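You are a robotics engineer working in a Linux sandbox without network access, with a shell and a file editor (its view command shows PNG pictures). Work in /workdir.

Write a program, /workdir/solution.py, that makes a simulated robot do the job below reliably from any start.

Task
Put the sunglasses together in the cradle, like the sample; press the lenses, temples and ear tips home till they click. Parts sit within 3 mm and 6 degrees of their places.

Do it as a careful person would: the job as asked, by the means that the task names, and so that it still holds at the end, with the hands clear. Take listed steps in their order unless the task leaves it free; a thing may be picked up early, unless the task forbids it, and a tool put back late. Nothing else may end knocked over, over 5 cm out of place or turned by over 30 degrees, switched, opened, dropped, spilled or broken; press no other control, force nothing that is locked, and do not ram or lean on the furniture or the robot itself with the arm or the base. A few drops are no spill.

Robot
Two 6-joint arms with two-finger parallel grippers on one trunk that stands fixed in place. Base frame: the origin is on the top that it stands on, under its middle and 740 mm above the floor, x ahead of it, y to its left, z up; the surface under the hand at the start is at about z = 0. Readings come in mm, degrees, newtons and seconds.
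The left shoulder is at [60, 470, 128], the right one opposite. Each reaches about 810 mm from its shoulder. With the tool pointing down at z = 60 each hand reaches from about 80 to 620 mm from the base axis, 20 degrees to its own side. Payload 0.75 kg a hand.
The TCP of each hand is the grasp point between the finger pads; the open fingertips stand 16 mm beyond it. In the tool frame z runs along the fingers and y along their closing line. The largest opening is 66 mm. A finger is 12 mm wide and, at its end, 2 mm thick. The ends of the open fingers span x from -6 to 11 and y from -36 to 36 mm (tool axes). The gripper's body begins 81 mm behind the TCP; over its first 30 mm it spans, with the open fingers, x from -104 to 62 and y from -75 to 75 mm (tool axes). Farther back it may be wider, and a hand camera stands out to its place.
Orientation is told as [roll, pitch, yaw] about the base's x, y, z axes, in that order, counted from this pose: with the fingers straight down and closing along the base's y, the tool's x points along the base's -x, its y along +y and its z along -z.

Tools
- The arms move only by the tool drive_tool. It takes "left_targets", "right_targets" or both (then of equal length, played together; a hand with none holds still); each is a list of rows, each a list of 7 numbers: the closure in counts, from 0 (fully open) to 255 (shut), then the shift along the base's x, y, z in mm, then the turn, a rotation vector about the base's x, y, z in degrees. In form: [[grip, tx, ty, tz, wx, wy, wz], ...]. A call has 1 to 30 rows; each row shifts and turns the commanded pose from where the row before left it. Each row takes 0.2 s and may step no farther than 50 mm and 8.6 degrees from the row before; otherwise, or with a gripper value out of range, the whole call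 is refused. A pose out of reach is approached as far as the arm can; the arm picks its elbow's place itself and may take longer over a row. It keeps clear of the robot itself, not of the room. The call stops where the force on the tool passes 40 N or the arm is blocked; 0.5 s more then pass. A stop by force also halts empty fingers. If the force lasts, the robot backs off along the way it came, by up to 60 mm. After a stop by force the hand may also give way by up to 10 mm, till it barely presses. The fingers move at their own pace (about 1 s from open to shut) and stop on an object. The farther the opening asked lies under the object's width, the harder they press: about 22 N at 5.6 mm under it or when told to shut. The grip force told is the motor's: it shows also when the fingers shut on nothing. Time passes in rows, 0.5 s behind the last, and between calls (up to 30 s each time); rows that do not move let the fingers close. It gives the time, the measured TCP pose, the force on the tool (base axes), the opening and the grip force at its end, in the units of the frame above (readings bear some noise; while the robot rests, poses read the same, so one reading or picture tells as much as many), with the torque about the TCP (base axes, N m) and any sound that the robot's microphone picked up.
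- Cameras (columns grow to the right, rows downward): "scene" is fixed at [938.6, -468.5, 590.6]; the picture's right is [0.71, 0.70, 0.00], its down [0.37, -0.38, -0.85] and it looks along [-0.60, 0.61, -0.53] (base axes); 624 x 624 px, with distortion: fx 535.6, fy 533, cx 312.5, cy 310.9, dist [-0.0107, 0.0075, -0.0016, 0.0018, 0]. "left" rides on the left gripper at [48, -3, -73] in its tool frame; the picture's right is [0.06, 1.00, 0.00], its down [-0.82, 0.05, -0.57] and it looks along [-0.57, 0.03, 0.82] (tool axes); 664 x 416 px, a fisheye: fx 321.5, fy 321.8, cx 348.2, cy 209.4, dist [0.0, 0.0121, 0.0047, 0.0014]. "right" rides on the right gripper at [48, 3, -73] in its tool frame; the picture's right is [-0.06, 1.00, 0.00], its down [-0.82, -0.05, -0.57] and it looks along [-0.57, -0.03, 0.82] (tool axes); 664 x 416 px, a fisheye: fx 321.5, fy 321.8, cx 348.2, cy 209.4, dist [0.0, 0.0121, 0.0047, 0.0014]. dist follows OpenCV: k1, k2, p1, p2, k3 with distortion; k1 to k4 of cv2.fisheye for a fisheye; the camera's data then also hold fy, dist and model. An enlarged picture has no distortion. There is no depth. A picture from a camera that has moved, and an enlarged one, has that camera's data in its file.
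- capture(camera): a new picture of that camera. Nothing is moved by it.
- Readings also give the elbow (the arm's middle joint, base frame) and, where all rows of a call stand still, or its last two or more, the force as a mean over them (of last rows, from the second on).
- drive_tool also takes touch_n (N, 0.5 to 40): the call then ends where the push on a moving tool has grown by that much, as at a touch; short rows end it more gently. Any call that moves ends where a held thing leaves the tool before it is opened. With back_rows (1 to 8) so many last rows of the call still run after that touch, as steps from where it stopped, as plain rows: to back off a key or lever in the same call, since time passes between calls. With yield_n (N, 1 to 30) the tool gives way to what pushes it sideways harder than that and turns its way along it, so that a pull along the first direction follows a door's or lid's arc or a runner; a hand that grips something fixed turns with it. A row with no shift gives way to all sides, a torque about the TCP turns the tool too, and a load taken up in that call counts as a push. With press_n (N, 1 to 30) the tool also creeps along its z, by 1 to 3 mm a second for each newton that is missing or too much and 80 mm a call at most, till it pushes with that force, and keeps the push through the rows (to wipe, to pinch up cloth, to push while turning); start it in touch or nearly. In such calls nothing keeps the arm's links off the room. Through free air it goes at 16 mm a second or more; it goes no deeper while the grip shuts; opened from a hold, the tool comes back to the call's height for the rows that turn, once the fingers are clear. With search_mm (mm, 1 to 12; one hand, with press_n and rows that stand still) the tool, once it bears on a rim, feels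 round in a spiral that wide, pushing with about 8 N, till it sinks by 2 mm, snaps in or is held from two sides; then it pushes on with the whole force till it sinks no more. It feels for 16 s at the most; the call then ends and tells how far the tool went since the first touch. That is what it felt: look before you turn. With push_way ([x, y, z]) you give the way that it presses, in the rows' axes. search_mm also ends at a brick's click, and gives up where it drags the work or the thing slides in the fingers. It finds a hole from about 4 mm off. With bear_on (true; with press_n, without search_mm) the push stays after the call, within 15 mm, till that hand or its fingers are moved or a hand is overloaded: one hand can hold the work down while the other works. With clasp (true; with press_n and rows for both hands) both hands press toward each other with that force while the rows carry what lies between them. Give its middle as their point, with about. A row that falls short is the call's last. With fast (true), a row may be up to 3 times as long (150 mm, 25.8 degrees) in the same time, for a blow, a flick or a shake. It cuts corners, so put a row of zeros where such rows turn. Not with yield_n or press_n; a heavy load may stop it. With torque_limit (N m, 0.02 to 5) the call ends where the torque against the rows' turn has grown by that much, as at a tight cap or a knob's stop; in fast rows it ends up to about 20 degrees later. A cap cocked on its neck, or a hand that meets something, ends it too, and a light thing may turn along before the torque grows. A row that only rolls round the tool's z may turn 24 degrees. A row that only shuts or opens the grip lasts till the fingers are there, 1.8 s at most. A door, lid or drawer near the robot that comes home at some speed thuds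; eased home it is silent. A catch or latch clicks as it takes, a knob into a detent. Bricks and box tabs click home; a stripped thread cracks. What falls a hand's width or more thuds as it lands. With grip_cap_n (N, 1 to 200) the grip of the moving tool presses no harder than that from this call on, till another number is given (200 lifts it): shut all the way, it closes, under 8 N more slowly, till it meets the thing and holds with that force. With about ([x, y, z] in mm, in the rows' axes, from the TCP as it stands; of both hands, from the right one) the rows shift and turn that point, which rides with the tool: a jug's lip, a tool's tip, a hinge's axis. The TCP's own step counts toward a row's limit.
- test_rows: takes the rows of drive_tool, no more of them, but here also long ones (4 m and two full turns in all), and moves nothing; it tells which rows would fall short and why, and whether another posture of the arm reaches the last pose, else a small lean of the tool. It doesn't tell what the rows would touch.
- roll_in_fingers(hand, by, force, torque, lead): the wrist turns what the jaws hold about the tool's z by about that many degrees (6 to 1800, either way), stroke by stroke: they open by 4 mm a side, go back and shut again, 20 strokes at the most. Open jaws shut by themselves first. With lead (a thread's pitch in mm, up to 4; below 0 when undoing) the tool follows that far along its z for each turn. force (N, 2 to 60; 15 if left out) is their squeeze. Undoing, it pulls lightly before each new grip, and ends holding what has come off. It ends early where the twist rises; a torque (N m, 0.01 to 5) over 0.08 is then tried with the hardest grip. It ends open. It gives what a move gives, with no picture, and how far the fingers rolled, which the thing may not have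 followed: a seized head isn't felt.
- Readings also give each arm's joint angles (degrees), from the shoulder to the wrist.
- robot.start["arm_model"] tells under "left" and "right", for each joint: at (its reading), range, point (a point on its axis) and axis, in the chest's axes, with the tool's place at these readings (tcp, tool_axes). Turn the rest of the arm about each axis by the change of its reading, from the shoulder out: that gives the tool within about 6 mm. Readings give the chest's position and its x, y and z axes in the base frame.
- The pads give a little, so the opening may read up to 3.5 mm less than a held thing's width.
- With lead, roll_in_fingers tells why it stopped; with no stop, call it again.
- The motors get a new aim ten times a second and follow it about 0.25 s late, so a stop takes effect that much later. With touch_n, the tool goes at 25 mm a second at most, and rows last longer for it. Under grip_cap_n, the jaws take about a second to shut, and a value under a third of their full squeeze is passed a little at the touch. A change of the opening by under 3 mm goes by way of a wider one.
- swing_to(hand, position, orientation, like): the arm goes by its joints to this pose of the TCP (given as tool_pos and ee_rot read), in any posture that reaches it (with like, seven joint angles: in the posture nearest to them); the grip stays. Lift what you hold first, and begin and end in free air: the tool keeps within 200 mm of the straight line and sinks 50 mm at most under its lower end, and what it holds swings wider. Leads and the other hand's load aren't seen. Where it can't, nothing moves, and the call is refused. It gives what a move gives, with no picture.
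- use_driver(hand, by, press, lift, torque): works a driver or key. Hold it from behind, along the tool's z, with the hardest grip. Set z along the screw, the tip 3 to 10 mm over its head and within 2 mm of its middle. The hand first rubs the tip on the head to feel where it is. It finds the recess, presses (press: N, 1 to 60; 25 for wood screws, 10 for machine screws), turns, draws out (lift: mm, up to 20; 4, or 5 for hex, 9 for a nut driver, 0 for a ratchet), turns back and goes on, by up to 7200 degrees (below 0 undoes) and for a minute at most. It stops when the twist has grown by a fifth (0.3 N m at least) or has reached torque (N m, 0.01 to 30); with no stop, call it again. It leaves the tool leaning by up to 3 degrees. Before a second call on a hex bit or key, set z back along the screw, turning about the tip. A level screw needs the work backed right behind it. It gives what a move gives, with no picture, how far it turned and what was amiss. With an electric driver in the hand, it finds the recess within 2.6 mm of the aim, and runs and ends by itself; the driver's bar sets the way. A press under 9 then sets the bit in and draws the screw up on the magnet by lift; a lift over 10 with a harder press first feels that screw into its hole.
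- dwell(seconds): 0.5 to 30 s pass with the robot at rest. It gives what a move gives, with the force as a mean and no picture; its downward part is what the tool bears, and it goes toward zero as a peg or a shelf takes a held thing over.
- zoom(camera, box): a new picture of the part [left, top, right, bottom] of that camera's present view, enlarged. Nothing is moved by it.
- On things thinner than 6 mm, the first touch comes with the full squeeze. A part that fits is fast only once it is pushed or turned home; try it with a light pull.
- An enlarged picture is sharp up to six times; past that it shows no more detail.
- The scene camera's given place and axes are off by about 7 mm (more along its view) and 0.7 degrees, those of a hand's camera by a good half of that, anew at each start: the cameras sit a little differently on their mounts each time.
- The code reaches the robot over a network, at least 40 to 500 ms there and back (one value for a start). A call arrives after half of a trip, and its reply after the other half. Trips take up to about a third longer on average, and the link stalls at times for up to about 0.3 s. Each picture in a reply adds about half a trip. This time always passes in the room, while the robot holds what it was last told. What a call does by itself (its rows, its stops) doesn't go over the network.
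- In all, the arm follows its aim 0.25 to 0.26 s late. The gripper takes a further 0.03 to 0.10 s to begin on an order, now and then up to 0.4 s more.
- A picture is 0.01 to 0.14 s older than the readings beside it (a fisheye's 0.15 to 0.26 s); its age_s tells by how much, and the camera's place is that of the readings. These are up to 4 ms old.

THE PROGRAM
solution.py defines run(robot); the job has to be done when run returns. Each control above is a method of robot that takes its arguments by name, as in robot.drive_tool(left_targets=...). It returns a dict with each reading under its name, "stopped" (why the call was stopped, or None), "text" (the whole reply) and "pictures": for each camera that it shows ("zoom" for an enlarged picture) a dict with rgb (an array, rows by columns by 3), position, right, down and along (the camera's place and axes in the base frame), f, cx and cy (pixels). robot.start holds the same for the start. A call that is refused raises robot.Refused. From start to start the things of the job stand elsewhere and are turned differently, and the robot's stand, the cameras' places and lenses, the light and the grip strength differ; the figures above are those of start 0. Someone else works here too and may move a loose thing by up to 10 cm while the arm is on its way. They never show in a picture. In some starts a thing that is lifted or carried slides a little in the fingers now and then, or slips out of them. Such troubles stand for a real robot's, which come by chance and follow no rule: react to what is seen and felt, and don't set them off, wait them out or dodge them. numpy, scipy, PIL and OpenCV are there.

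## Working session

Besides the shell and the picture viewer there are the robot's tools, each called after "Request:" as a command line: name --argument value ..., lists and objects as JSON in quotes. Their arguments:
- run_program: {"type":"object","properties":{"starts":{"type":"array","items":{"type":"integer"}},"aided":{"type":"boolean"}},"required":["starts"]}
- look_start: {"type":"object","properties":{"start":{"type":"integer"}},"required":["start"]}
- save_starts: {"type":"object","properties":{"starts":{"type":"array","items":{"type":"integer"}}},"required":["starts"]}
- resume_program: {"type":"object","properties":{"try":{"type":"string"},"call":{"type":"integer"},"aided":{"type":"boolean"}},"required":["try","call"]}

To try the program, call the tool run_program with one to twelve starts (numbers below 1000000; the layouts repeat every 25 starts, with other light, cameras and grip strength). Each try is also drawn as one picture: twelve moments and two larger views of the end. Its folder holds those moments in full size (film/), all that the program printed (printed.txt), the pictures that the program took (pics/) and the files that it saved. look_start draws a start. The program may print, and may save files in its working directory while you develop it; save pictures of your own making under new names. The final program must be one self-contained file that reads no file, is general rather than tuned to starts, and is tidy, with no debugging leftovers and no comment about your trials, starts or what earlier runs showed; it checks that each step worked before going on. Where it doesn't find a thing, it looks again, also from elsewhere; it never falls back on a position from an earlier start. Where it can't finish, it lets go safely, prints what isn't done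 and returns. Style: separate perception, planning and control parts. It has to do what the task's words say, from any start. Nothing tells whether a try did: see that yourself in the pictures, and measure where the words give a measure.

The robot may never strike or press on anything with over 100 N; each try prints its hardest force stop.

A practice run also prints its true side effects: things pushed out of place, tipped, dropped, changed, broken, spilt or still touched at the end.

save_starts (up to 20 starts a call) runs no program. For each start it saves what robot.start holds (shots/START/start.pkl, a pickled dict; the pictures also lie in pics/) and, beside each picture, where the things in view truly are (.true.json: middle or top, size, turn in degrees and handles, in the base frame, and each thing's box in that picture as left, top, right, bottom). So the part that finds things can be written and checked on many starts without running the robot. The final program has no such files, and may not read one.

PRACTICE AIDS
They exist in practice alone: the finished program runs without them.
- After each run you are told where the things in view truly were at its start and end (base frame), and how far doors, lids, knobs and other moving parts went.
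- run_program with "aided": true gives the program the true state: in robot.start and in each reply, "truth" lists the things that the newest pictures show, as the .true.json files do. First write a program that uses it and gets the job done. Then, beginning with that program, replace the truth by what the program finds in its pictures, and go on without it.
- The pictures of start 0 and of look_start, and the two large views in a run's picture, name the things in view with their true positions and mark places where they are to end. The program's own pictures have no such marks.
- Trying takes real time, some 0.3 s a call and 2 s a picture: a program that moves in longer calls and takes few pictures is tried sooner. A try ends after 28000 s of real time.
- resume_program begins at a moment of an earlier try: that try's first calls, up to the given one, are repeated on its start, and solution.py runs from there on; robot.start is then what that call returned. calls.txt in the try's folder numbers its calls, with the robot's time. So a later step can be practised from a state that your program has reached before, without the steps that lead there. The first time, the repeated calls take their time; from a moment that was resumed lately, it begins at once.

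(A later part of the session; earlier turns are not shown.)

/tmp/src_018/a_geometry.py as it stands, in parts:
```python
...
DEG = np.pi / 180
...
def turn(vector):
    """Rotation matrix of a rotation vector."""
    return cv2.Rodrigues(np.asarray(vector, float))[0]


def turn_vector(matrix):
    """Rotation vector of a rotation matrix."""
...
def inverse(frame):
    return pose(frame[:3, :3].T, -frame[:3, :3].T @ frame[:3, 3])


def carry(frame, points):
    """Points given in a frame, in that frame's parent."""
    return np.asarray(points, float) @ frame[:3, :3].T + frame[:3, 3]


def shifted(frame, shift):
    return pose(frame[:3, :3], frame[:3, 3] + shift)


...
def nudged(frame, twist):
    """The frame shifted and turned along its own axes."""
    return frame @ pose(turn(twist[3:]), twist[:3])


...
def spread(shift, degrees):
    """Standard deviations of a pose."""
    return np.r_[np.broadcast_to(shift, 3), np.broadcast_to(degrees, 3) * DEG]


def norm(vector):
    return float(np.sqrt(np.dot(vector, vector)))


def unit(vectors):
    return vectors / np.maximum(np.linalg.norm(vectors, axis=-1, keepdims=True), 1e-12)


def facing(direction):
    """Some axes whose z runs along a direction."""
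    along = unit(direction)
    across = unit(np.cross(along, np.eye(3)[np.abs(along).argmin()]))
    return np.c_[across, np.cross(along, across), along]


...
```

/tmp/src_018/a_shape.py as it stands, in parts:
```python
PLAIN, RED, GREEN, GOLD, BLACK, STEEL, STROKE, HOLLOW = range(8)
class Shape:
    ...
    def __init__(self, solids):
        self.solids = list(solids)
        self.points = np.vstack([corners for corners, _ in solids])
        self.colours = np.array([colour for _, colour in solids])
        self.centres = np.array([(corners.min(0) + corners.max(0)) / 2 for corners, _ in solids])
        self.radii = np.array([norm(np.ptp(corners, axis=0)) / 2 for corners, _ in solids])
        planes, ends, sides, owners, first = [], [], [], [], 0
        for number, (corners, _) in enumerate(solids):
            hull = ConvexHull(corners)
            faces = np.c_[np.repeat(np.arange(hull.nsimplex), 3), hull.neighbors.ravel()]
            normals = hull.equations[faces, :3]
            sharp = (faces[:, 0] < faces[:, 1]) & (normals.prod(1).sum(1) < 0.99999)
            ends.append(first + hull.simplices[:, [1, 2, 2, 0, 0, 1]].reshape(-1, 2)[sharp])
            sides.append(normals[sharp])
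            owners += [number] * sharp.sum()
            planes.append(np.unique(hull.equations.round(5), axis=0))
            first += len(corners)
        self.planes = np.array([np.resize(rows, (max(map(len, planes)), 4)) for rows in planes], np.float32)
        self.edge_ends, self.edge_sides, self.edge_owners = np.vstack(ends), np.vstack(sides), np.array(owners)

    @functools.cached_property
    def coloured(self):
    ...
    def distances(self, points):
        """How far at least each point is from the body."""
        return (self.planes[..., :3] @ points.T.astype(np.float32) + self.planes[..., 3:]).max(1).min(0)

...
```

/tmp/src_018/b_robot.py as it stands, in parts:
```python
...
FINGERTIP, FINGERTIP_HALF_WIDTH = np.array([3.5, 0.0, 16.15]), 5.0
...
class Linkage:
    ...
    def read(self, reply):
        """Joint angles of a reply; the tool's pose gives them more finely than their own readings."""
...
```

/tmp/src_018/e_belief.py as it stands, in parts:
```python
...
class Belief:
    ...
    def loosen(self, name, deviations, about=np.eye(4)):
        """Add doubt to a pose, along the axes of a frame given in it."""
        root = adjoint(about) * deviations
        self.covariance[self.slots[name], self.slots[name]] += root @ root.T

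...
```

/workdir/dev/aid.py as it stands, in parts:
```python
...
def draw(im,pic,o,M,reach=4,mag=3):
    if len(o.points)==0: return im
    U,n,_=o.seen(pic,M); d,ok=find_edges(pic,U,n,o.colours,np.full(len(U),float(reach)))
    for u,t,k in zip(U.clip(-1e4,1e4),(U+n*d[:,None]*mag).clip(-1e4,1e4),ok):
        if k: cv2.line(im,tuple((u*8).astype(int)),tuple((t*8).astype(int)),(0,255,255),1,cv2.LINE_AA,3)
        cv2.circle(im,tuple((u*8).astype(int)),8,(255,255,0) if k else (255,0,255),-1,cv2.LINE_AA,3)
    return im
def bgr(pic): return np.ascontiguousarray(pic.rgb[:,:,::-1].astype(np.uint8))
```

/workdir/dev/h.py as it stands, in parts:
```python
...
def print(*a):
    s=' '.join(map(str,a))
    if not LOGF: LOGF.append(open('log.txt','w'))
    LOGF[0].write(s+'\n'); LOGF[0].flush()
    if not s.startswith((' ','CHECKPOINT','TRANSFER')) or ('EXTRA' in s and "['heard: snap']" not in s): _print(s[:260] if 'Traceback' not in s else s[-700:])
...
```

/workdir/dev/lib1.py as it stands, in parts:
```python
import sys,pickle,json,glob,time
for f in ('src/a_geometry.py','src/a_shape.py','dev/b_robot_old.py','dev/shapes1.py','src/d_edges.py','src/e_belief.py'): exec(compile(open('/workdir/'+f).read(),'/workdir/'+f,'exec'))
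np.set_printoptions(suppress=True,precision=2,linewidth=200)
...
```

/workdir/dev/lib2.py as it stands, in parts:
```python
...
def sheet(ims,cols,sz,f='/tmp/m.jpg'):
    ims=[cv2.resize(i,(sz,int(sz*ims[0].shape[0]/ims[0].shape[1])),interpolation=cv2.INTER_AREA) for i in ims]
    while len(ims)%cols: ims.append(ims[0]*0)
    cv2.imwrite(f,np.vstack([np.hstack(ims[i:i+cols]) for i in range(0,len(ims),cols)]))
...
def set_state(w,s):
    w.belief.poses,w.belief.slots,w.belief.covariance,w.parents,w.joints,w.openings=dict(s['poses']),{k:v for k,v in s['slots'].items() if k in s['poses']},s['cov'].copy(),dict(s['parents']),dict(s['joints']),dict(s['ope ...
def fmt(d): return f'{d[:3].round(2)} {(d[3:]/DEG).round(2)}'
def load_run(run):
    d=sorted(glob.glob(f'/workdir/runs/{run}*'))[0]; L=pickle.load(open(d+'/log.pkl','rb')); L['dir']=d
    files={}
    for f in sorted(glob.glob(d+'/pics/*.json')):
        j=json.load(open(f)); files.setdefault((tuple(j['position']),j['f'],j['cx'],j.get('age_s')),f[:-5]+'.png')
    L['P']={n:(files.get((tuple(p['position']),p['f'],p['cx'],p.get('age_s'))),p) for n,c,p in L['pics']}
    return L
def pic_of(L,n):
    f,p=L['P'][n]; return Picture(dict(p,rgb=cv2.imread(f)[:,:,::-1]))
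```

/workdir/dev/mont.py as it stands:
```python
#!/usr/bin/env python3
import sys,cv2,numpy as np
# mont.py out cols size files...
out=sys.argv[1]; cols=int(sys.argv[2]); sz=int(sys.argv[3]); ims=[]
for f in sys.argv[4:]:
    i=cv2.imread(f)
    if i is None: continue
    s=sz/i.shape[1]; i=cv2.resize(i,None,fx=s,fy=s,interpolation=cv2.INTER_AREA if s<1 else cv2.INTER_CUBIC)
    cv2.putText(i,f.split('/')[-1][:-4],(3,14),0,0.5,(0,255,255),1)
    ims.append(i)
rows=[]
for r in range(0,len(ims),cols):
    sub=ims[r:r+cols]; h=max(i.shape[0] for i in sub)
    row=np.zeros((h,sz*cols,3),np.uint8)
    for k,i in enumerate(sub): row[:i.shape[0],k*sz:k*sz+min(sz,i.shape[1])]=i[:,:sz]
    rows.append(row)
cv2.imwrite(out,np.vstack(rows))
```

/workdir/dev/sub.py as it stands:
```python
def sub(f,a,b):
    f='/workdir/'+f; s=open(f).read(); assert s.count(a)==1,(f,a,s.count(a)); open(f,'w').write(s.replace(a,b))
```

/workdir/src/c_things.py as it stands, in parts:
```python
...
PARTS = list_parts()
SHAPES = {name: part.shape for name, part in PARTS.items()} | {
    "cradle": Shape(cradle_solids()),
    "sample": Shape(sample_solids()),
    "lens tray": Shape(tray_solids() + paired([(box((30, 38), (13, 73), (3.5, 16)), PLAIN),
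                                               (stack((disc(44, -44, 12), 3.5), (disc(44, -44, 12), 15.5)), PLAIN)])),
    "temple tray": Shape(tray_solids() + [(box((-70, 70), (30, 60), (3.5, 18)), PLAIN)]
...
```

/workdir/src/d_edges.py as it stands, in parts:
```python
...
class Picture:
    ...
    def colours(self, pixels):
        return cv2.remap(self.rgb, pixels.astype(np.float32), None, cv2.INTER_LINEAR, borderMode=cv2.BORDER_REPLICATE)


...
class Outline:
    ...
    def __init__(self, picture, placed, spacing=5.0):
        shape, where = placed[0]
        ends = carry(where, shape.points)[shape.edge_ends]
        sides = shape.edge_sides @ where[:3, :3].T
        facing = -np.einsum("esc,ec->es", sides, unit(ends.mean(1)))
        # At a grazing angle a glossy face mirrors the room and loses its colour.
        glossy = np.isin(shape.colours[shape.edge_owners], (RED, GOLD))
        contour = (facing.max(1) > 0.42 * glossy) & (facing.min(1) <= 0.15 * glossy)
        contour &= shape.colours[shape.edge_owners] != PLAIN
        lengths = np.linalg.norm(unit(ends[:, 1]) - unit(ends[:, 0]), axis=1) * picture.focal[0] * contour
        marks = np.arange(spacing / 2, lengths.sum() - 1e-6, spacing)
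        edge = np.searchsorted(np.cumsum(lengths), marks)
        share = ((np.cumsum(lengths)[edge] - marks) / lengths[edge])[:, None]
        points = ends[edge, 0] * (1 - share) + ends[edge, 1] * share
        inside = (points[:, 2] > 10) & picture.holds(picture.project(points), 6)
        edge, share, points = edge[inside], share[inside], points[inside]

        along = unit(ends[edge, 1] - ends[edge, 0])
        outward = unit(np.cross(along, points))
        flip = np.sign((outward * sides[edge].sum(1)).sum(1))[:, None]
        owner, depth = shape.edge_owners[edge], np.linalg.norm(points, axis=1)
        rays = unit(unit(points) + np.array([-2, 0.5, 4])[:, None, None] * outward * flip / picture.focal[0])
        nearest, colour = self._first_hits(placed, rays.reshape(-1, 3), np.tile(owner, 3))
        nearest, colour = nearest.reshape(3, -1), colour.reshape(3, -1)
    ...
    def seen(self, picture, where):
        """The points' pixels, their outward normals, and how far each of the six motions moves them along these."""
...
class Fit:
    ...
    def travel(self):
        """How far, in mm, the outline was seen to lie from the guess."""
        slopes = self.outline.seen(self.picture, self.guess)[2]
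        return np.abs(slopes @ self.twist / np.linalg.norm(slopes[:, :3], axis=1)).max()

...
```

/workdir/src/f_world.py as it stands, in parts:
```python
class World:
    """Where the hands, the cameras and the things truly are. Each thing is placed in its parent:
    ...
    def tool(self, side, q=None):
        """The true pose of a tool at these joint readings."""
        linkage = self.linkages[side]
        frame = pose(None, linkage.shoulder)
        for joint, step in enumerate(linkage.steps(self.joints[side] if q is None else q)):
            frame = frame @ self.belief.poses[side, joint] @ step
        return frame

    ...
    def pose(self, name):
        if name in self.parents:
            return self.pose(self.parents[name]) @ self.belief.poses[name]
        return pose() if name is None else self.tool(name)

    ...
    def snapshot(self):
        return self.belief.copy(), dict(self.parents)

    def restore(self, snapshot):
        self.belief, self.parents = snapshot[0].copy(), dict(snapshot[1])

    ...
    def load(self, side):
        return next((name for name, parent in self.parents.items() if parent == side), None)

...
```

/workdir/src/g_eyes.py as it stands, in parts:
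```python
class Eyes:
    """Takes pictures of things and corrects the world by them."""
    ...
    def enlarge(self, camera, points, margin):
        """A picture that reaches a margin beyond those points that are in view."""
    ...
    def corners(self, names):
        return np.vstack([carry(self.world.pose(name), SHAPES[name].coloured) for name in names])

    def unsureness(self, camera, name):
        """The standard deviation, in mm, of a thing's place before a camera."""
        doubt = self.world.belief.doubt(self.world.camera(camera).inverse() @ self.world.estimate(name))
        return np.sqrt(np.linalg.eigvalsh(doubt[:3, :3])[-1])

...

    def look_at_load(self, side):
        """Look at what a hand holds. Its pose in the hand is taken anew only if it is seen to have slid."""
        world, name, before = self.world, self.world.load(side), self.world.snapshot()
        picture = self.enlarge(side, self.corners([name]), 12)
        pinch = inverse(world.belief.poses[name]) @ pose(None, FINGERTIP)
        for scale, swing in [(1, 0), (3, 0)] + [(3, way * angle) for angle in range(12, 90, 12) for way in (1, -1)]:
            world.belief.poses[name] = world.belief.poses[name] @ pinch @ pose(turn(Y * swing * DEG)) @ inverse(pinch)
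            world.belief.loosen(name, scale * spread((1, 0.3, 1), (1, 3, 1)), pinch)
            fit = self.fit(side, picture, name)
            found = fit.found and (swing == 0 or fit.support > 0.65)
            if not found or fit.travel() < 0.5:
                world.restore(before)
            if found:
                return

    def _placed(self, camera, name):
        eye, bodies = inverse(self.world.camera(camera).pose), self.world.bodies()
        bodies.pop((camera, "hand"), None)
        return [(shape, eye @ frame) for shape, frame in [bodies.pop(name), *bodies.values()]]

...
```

View /tmp/m.jpg

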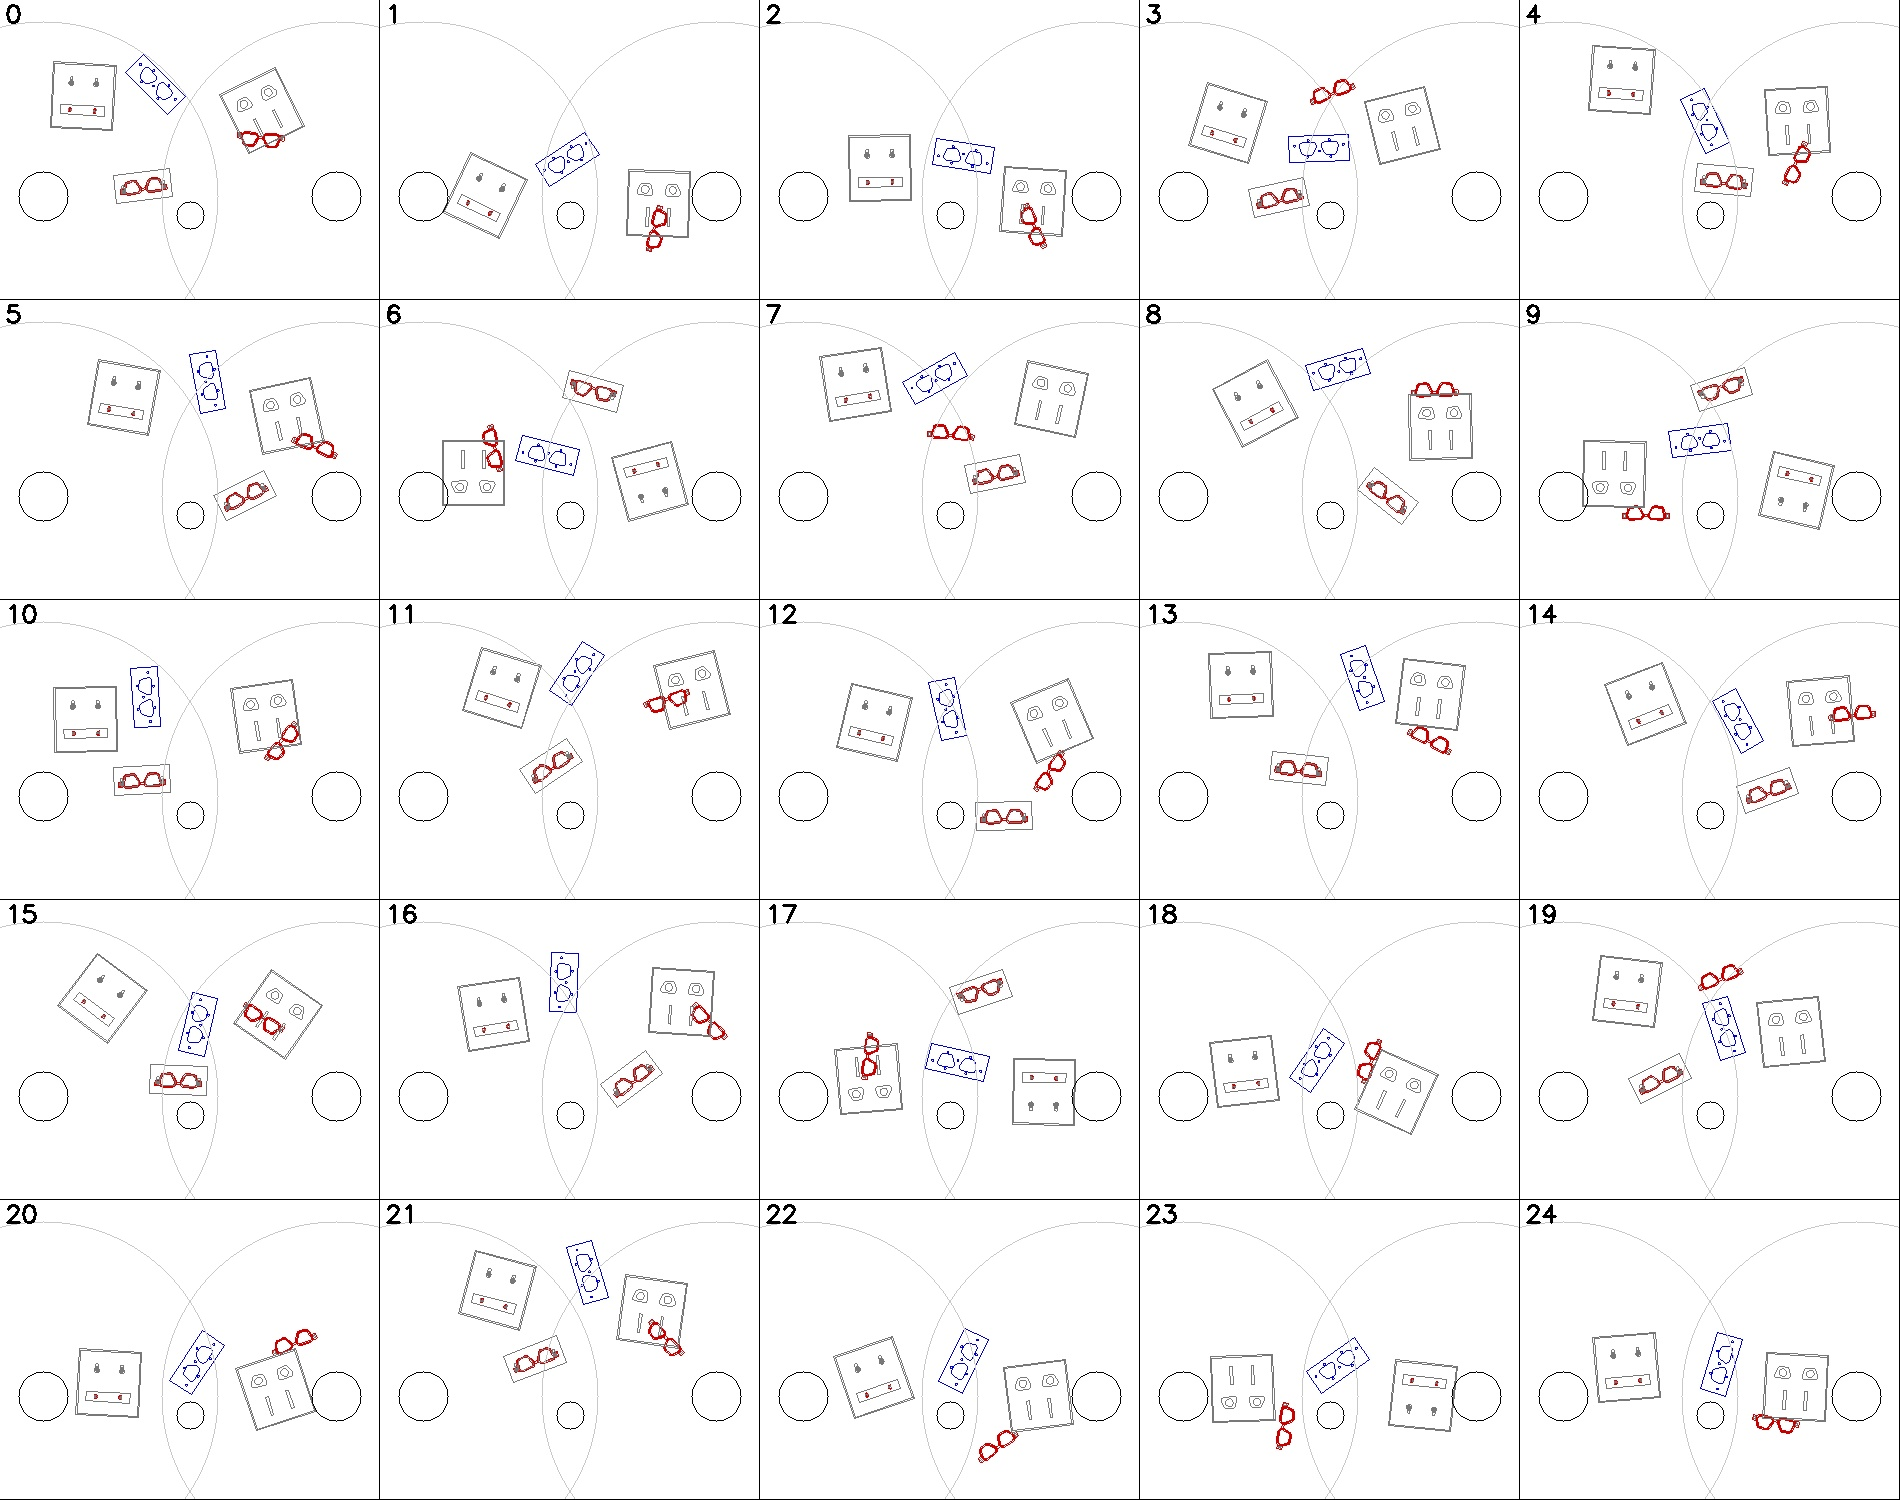

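```bash
cd /workdir; cat > dev/s1.py <<'E'
import sys,re,collections,glob,numpy as np
D=collections.defaultdict(list); W=collections.defaultdict(list)
for r in sys.argv[1:]:
  for f in sorted(glob.glob(f'/workdir/runs/{r}*/log.txt')):
    cur=None; seen=set()
    for l in open(f):
        m=re.match(r'TRANSFER (.*) (left|right) ([\d.]+) (-?\d+)',l)
        if m: cur=m[1]; ph='pre'; w=float(m[3]); lean=m[4]
        if l.startswith('   width'): ph='held'; W[cur.split()[-1]].append(round(float(l.split()[1])-w,1))
        if l.startswith('   lower'): ph='post'
        m=re.match(r'\s+\[(\d+)\] . sees (.*) (\d\.\d\d)!? n(\d+)',l)
        if m and cur and m[1] not in seen:
            seen.add(m[1]); D[cur.split()[-1],ph,'self' if m[2]==cur else m[2].split()[-1]].append((float(m[3]),f"{f.split('/')[-2].split('start')[1]}:{m[1]}/n{m[4]}/w{w:.0f}/{lean}"))
for k,v in sorted(D.items()):
    v.sort(); print(k,len(v),'med',v[len(v)//2][0],' '.join(f'{a}@{b}' for a,b in v[:4] if a<.8))
for k,v in W.items(): print(k,min(v),np.median(v),max(v))
E
python3 dev/s1.py 021; python3 - <<'E'
import pickle
L=pickle.load(open('/workdir/runs/021_start0/log.pkl','rb'))
for k in ('zoom','capture'): print([list(r) for n,kk,a,r in L['log'] if kk==k][0])
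E
grep -h -o "heard: [^']*" runs/*/log.txt runs/*/printed.txt | sort | uniq -c
```

```text
('frame', 'held', 'cradle') 12 med 0.99 
('frame', 'held', 'self') 12 med 0.93 
('frame', 'post', 'lens') 1 med 0.97 
('frame', 'post', 'self') 6 med 0.98 
('frame', 'pre', 'self') 12 med 0.95 0.79@7:63/n445/w17/0
('lens', 'held', 'frame') 22 med 0.89 0.71@3:153/n317/w37/0 0.76@0:183/n314/w37/24 0.79@1:162/n92/w37/-16
('lens', 'held', 'self') 30 med 0.98 0.46@6:153/n207/w37/-20 0.58@6:155/n223/w37/-20
('lens', 'post', 'frame') 16 med 0.84 0.68@0:201/n425/w37/24 0.7@1:227/n354/w37/-16 0.74@5:135/n290/w37/8 0.75@3:177/n425/w37/0
('lens', 'post', 'self') 5 med 0.94 
('lens', 'post', 'temple') 1 med 0.95 
('lens', 'pre', 'frame') 2 med 0.87 0.76@6:161/n165/w36/-4
('lens', 'pre', 'self') 31 med 0.98 0.59@6:159/n225/w36/-4
('temple', 'held', 'frame') 22 med 0.89 0.0@7:249/n4/w12/-20 0.65@3:200/n72/w6/0 0.66@3:291/n77/w6/0 0.73@6:270/n60/w6/0
('temple', 'held', 'self') 23 med 0.78 0.33@7:240/n133/w12/-20 0.44@7:238/n134/w12/-20 0.57@7:244/n136/w12/-20 0.71@0:259/n225/w6/0
('temple', 'post', 'frame') 10 med 0.89 0.61@3:226/n136/w6/0 0.67@5:280/n174/w6/20 0.69@3:249/n89/w6/0
('temple', 'post', 'self') 16 med 0.81 0.0@7:283/n218/w12/-20 0.67@1:259/n133/w12/-10 0.7@1:292/n127/w6/0 0.75@3:221/n229/w6/0
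('temple', 'pre', 'self') 22 med 0.85 0.43@7:227/n99/w12/-20 0.51@7:231/n196/w12/-20 0.56@1:232/n121/w12/-10 0.71@3:272/n97/w6/0
('tip', 'held', 'self') 18 med 1.0 
('tip', 'held', 'temple') 18 med 0.78 0.0@6:299/n0/w10/-24 0.0@6:302/n0/w10/-24 0.48@0:305/n69/w10/12 0.55@6:342/n56/w10/0
('tip', 'post', 'self') 10 med 1.0 
('tip', 'post', 'temple') 4 med 0.33 0.08@5:340/n86/w10/48 0.23@5:353/n64/w10/48 0.33@5:337/n71/w10/48 0.6@5:356/n90/w10/48
('tip', 'pre', 'self') 20 med 1.0 0.48@5:380/n141/w10/50
('tip', 'pre', 'temple') 2 med 0.42 0.09@5:386/n87/w10/41 0.42@5:389/n102/w10/41
frame -0.4 -0.3 -0.2
lens -2.1 -1.6 -1.4
temple -1.6 0.0 0.1
tip -1.2 -1.1 -0.6
['stopped', '6.00 times; it has an f, cx and cy of its own']
['stopped', 'taken']
     13 heard: pop
      2 heard: pop, thud, thud
     63 heard: snap
```

```bash
cd /workdir; python3 dev/mont.py /tmp/m.jpg 4 480 runs/021_start0/ov_0259.jpg runs/021_start0/ov_0305.jpg runs/021_start6/ov_0342.jpg runs/021_start3/ov_0200.jpg runs/021_start3/ov_0272.jpg runs/021_start6/ov_0153.jpg runs/021_start6/ov_0159.jpg runs/021_start6/ov_0302.jpg; awk '/CHECKPOINT right lens/,/CHECKPOINT right temple/' runs/021_start6/log.txt | grep -v settle | cut -c1-150; grep -n "zoom" runs/021_start6/calls.txt | head -2
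```

```text
CHECKPOINT right lens 139 t 150.4
TRANSFER right lens left 37.2 -20 2.47 frame
  [143] l sees right lens 0.97 n192 [-0.11 -0.04 -0.  ] [ 0.  0. -0.] tr 0.12
  [147] l sees right lens 0.97 n258 [ 0.08 -0.27  0.08] [-0. -0.  0.] tr 0.29
   width 35.1
  [153] l sees right lens 0.46! n207 [ 0.52  1.74 -0.87] [-4.1  3.8 -1.8] tr 2.20
  [155] l sees right lens 0.58 n223 [0.23 0.86 3.78] [ 2.7 16.  -1.2] tr 3.02
right lens: it has slid in the fingers
TRANSFER right lens left 36.1 -4 0.54 frame
  [159] l sees right lens 0.59 n225 [-2.47 -0.   -0.66] [-0.3  5.4 -0.5] tr 3.34
  [161] l sees frame 0.76 n165 [0.03 0.33 0.3 ] [ 0.  -0.1 -0.1] tr 0.37
  [164] l sees frame 0.87 n225 [-0.08 -0.05 -0.04] [-0.1  0.2  0. ] tr 0.28
   lower (0, 0) [ 0.47 -0.58  2.95]
   lower (0, 0) [ 0.56 -0.66  2.44]
   press 2 [-1.98  1.5   1.04]
  [178] EXTRA ['heard: snap'] None
   press 5 [-2.21  1.59  0.15]
  [184] l sees frame 0.86 n316 [ 0.13 -0.54  0.14] [-0.1  0.1  0.1] tr 0.55
CHECKPOINT right temple 184 t 204.1
4:4 2.9 s zoom
10:10 10.3 s zoom
```

View /tmp/m.jpg

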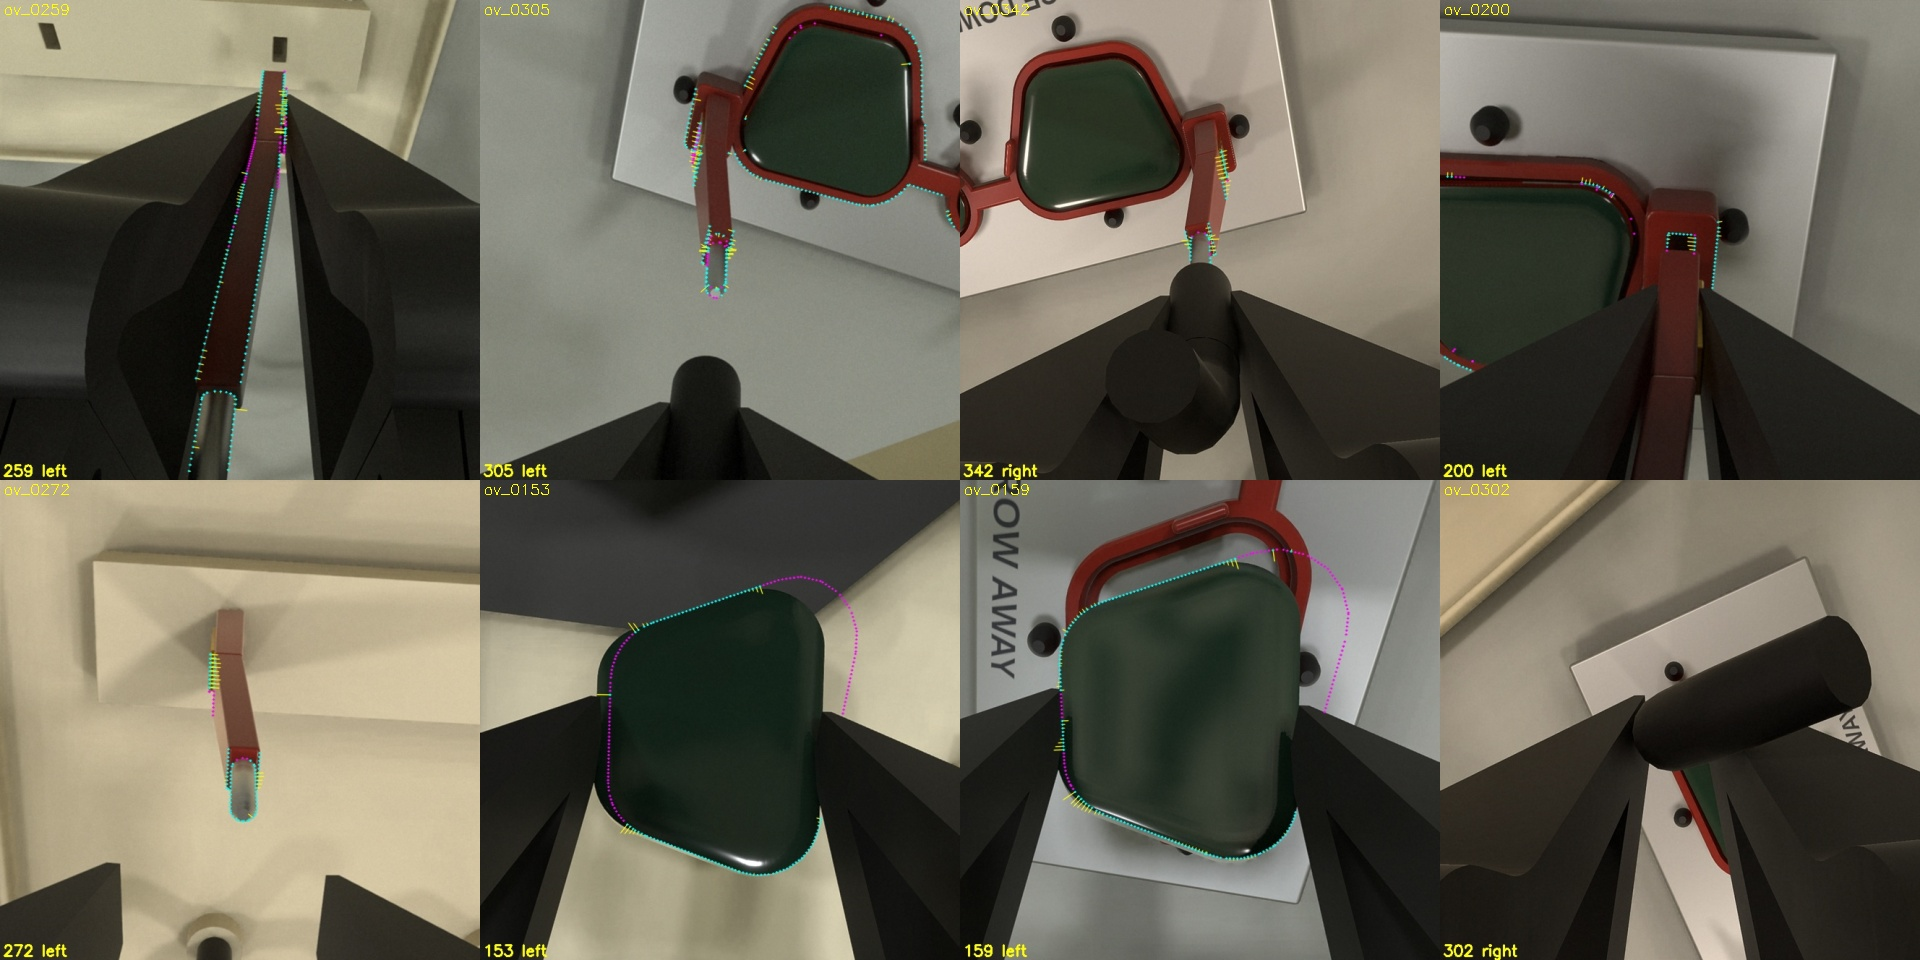

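```bash
cd /workdir; cat dev/sub.py; python3 - <<'E'
import re
s=open('/workdir/src/g_eyes.py').read()
a=s.index('    def look_at_load'); b=s.index('    def _placed')
s=s[:a]+'''    def look_at_load(self, side, give):
        """Look at what a hand holds, which may have moved by about give at the fingertips, or slid far. Tells whether
        it is seen. A pose that the picture bears out is left as it is."""
        world, name, before = self.world, self.world.load(side), self.world.snapshot()
        picture, results = self.enlarge(side, self.corners([name]), 14), []
        held, down = shifted(world.belief.poses[name], -FINGERTIP), -world.tool(side)[2, :3] * (1, 0, 1)
        slides = sorted(itertools.product(range(-84, 85, 14), range(0, 41, 8)), key=lambda slide: abs(slide[0]) + 2 * slide[1])
        for doubt, (swing, sink) in [(give, (0, 0))] + [(spread((3, 1, 3), (3, 7, 4)), slide) for slide in slides]:
            world.restore(before)
            world.belief.poses[name] = pose(turn(Y * swing * DEG), FINGERTIP + sink * down) @ held
            pinch = inverse(world.belief.poses[name]) @ pose(None, FINGERTIP)
            if SHAPES[name].distances(pinch[None, :3, 3]) < 5:
                world.belief.loosen(name, doubt, pinch)
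                fit = self.fit(side, picture, name)
                results.append((fit.support * fit.in_view - (doubt is not give) * (0.1 + (abs(swing) + sink) / 1000), fit, world.snapshot()))
                if results[-1][0] > 0.75:
                    break
        score, fit, after = max(results, key=lambda result: result[0])
        world.restore(after if score > 0.5 and fit.travel() > 0.5 else before)
        return score > 0.5

'''+s[b:]
open('/tmp/g_new.py','w').write(s)
E
cat > dev/t1.py <<'E'
exec(open('/workdir/dev/lib2.py').read()); exec(open('/tmp/g_new.py').read())
ims=[]
for run,n in [('021_start6',153),('021_start7',238),('021_start7',244),('021_start0',259)]:
    L=load_run(run); S=[s for s in L['studies'] if s['n']==n][0]; w=World(L['start']); set_state(w,S['state']); pic=pic_of(L,n); side=S['camera']
    class R: start=L['start']
    e=Eyes(R,w); e.enlarge=lambda *a:pic; name=w.load(side); P0=w.belief.poses[name]; rec=[]; f0=e.fit
    def f(*a):
        r=f0(*a); D=w.belief.poses[name]@inverse(P0); rec.append((r.support,r,np.r_[carry(D,FINGERTIP)-FINGERTIP,turn_vector(D)])); return r
    e.fit=f; t0=time.time(); ok=e.look_at_load(side,spread((1,.3,1),(1,3,1))); print(run,n,ok,len(rec),round(time.time()-t0,1))
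    rec.sort(key=lambda r:-r[0])
    for s,r,d in rec[:5]: print('  ',round(s,2),len(r.outline.points),fmt(d))
    r=rec[0][1]; ims.append(draw(bgr(pic),pic,r.outline,nudged(r.guess,r.twist)))
sheet(ims,4,480)
E
python3 dev/t1.py
```

```text
def sub(f,a,b):
    f='/workdir/'+f; s=open(f).read(); assert s.count(a)==1,(f,a,s.count(a)); open(f,'w').write(s.replace(a,b))
021_start6 153 True 2 0.1
   1.0 180 [-0.51 -0.5   2.28] [  1.26 -25.69  -0.5 ]
   0.59 213 [-0.32  0.55 -3.15] [-3.92 15.62 -0.14]
021_start7 238 True 36 1.9
   0.63 93 [-11.94  -0.33  20.88] [-0.44 -2.96 -0.38]
   0.61 101 [-12.11  -0.08  22.46] [-0.61 -2.01 -0.62]
   0.59 90 [-12.48   0.06  23.3 ] [-0.48 -1.92 -1.29]
   0.57 94 [-10.73  -0.21  19.6 ] [-0.56 -2.64 -0.86]
   0.45 106 [0. 0. 0.] [ -0. -14.  -0.]
021_start7 244 True 36 1.9
   0.79 60 [-9.27  1.83 31.27] [-2.14 -7.88 -4.09]
   0.71 77 [-7.26  2.42 27.02] [-3.1  -7.34 -3.21]
   0.67 90 [-5.56 -0.17 24.76] [-0.55  6.3  -0.32]
   0.66 48 [-17.03  -0.04  34.15] [ -0.44 -14.76   1.13]
   0.64 137 [ 1.86  2.91 -5.71] [-3.53 -4.72 -1.78]
021_start0 259 True 42 2.6
   0.72 224 [ 2.53  0.01 -0.27] [-0.06  1.34 -0.1 ]
   0.71 228 [ 3.08  0.   -0.26] [-0.05  1.86  0.14]
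   0.69 227 [ 1.46 -0.02 -0.43] [-0.    0.16 -0.41]
   0.68 225 [ 3.22  0.04 -0.35] [-0.09  1.95  0.04]
   0.68 234 [ 2.68  0.02 -0.43] [-0.05  1.3  -0.09]
```

View /tmp/m.jpg

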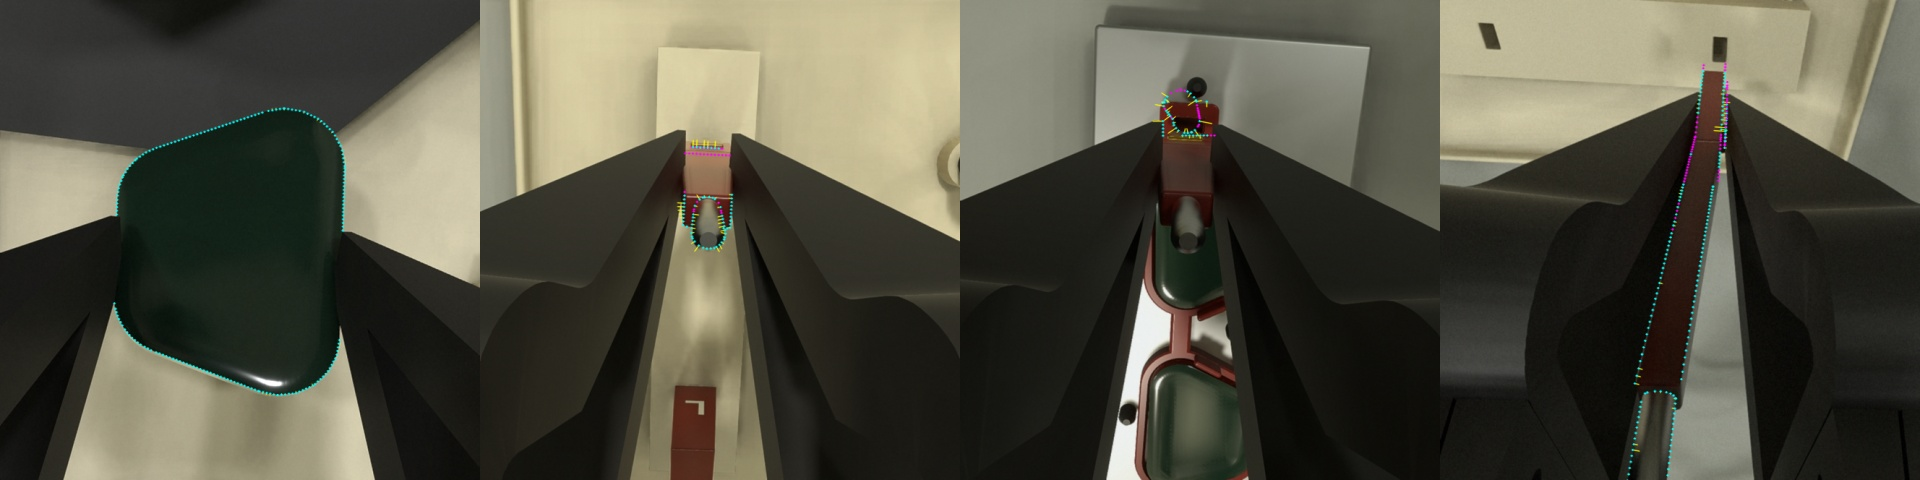

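```bash
cd /workdir; cp /tmp/g_new.py src/g_eyes.py; cat > dev/t2.py <<'E'
exec(open('/workdir/dev/lib2.py').read())
import collections
out={}; ims=[]; show=[tuple(x.split(':')) for x in sys.argv[2:]]
for run in ['021_start0','021_start1','021_start3','021_start5','021_start6']:
    L=load_run(run); w=World(L['start'])
    class R: start=L['start']
    e=Eyes(R,w)
    for S in L['studies']:
        name=S['names'][0]
        if S.get('search') or name not in PARTS or PARTS[name].kind not in('temple','frame') or (run[-1]=='5' and S['n']>329): continue
        set_state(w,S['state'])
        if e.unsureness(S['camera'],name)>5: continue
        pic=pic_of(L,S['n']); f=e.fit(S['camera'],pic,name); out[run[9:],S['n']]=(PARTS[name].kind+' '+str(S['state']['parents'][name]).replace('right','left'),f.support,len(f.outline.points),f.twist)
        if (run[9:],str(S['n'])) in show: ims.append(draw(bgr(pic),pic,f.outline,nudged(f.guess,f.twist)))
pickle.dump(out,open(f'/tmp/t2_{sys.argv[1]}.pkl','wb')); D=collections.defaultdict(list)
for k,v in out.items():
    if v[2]>=12: D[v[0]].append((round(v[1],2),v[2],f'{k[0]}:{k[1]}'))
for k,v in sorted(D.items()): v.sort(); print(k,len(v),'sup',np.mean([x[0] for x in v]).round(3),'n',np.mean([x[1] for x in v]).round(),' '.join(f'{a}@{c}' for a,b,c in v[:4]))
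if ims: sheet(ims,4,480)
E
python3 dev/t2.py old; python3 - <<'E'
exec(open('/workdir/dev/sub.py').read())
sub('src/a_shape.py',"planes, ends, sides, owners, first = [], [], [], [], 0","planes, ends, sides, areas, owners, first = [], [], [], [], [], 0")
sub('src/a_shape.py',"""            sides.append(normals[sharp])
""","""            sides.append(normals[sharp])
            areas.append(np.linalg.norm(np.cross(*np.diff(corners[hull.simplices.T], axis=0)), axis=1)[faces[sharp]])
""")
sub('src/a_shape.py',"""np.vstack(sides), np.array(owners)
""","""np.vstack(sides), np.array(owners)
        self.side_areas = np.vstack(areas)
""")
sub('src/d_edges.py',"""        # At a grazing angle a glossy face mirrors the room and loses its colour.
        glossy = np.isin(shape.colours[shape.edge_owners], (RED, GOLD))
        contour = (facing.max(1) > 0.42 * glossy) & (facing.min(1) <= 0.15 * glossy)
        contour &= shape.colours[shape.edge_owners] != PLAIN
        lengths = np.linalg.norm(unit(ends[:, 1]) - unit(ends[:, 0]), axis=1) * picture.focal[0] * contour
""","""        lengths = np.linalg.norm(unit(ends[:, 1]) - unit(ends[:, 0]), axis=1) * picture.focal[0]
        breadths = (facing * shape.side_areas).max(1) * picture.focal[0] ** 2 / (ends[:, 0] ** 2).sum(1) / (lengths + 1e-9)
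        # At a grazing angle a glossy face mirrors the room and pales; of a narrow one, the wrong edge would be taken.
        glossy = np.isin(shape.colours[shape.edge_owners], (RED, GOLD))
        contour = (facing.max(1) > np.where(breadths > 14, 0.17, 0.42) * glossy) & (facing.min(1) <= 0.15 * glossy)
        lengths *= contour & (shape.colours[shape.edge_owners] != PLAIN)
""")
E
python3 dev/t2.py new 0:259 0:305 6:342 3:200 3:272 1:232 1:259 3:226
```

```text
frame None 10 sup 0.937 n 330.0 0.84@0:62 0.84@0:66 0.9@6:72 0.95@3:56
frame cradle 69 sup 0.86 n 217.0 0.61@3:226 0.65@3:200 0.66@3:291 0.67@5:280
frame left 6 sup 0.903 n 327.0 0.81@0:75 0.89@0:72 0.9@5:76 0.93@6:85
temple frame 26 sup 0.785 n 97.0 0.48@0:305 0.55@6:342 0.66@1:341 0.67@1:344
temple left 25 sup 0.79 n 216.0 0.71@1:242 0.71@0:259 0.73@6:265 0.75@3:283
temple temple tray 20 sup 0.833 n 154.0 0.56@1:232 0.71@3:272 0.72@3:182 0.77@0:249
frame None 10 sup 0.938 n 335.0 0.83@0:62 0.85@0:66 0.91@6:72 0.95@3:56
frame cradle 69 sup 0.85 n 227.0 0.63@3:291 0.65@3:200 0.68@3:226 0.68@5:280
frame left 6 sup 0.905 n 329.0 0.82@0:75 0.89@0:72 0.91@5:76 0.92@1:83
temple frame 26 sup 0.825 n 118.0 0.66@1:259 0.73@1:341 0.73@0:305 0.75@3:321
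temple left 25 sup 0.778 n 226.0 0.63@1:242 0.68@1:245 0.69@0:259 0.72@0:262
temple temple tray 20 sup 0.77 n 188.0 0.53@5:181 0.56@1:232 0.59@0:249 0.59@1:263
```

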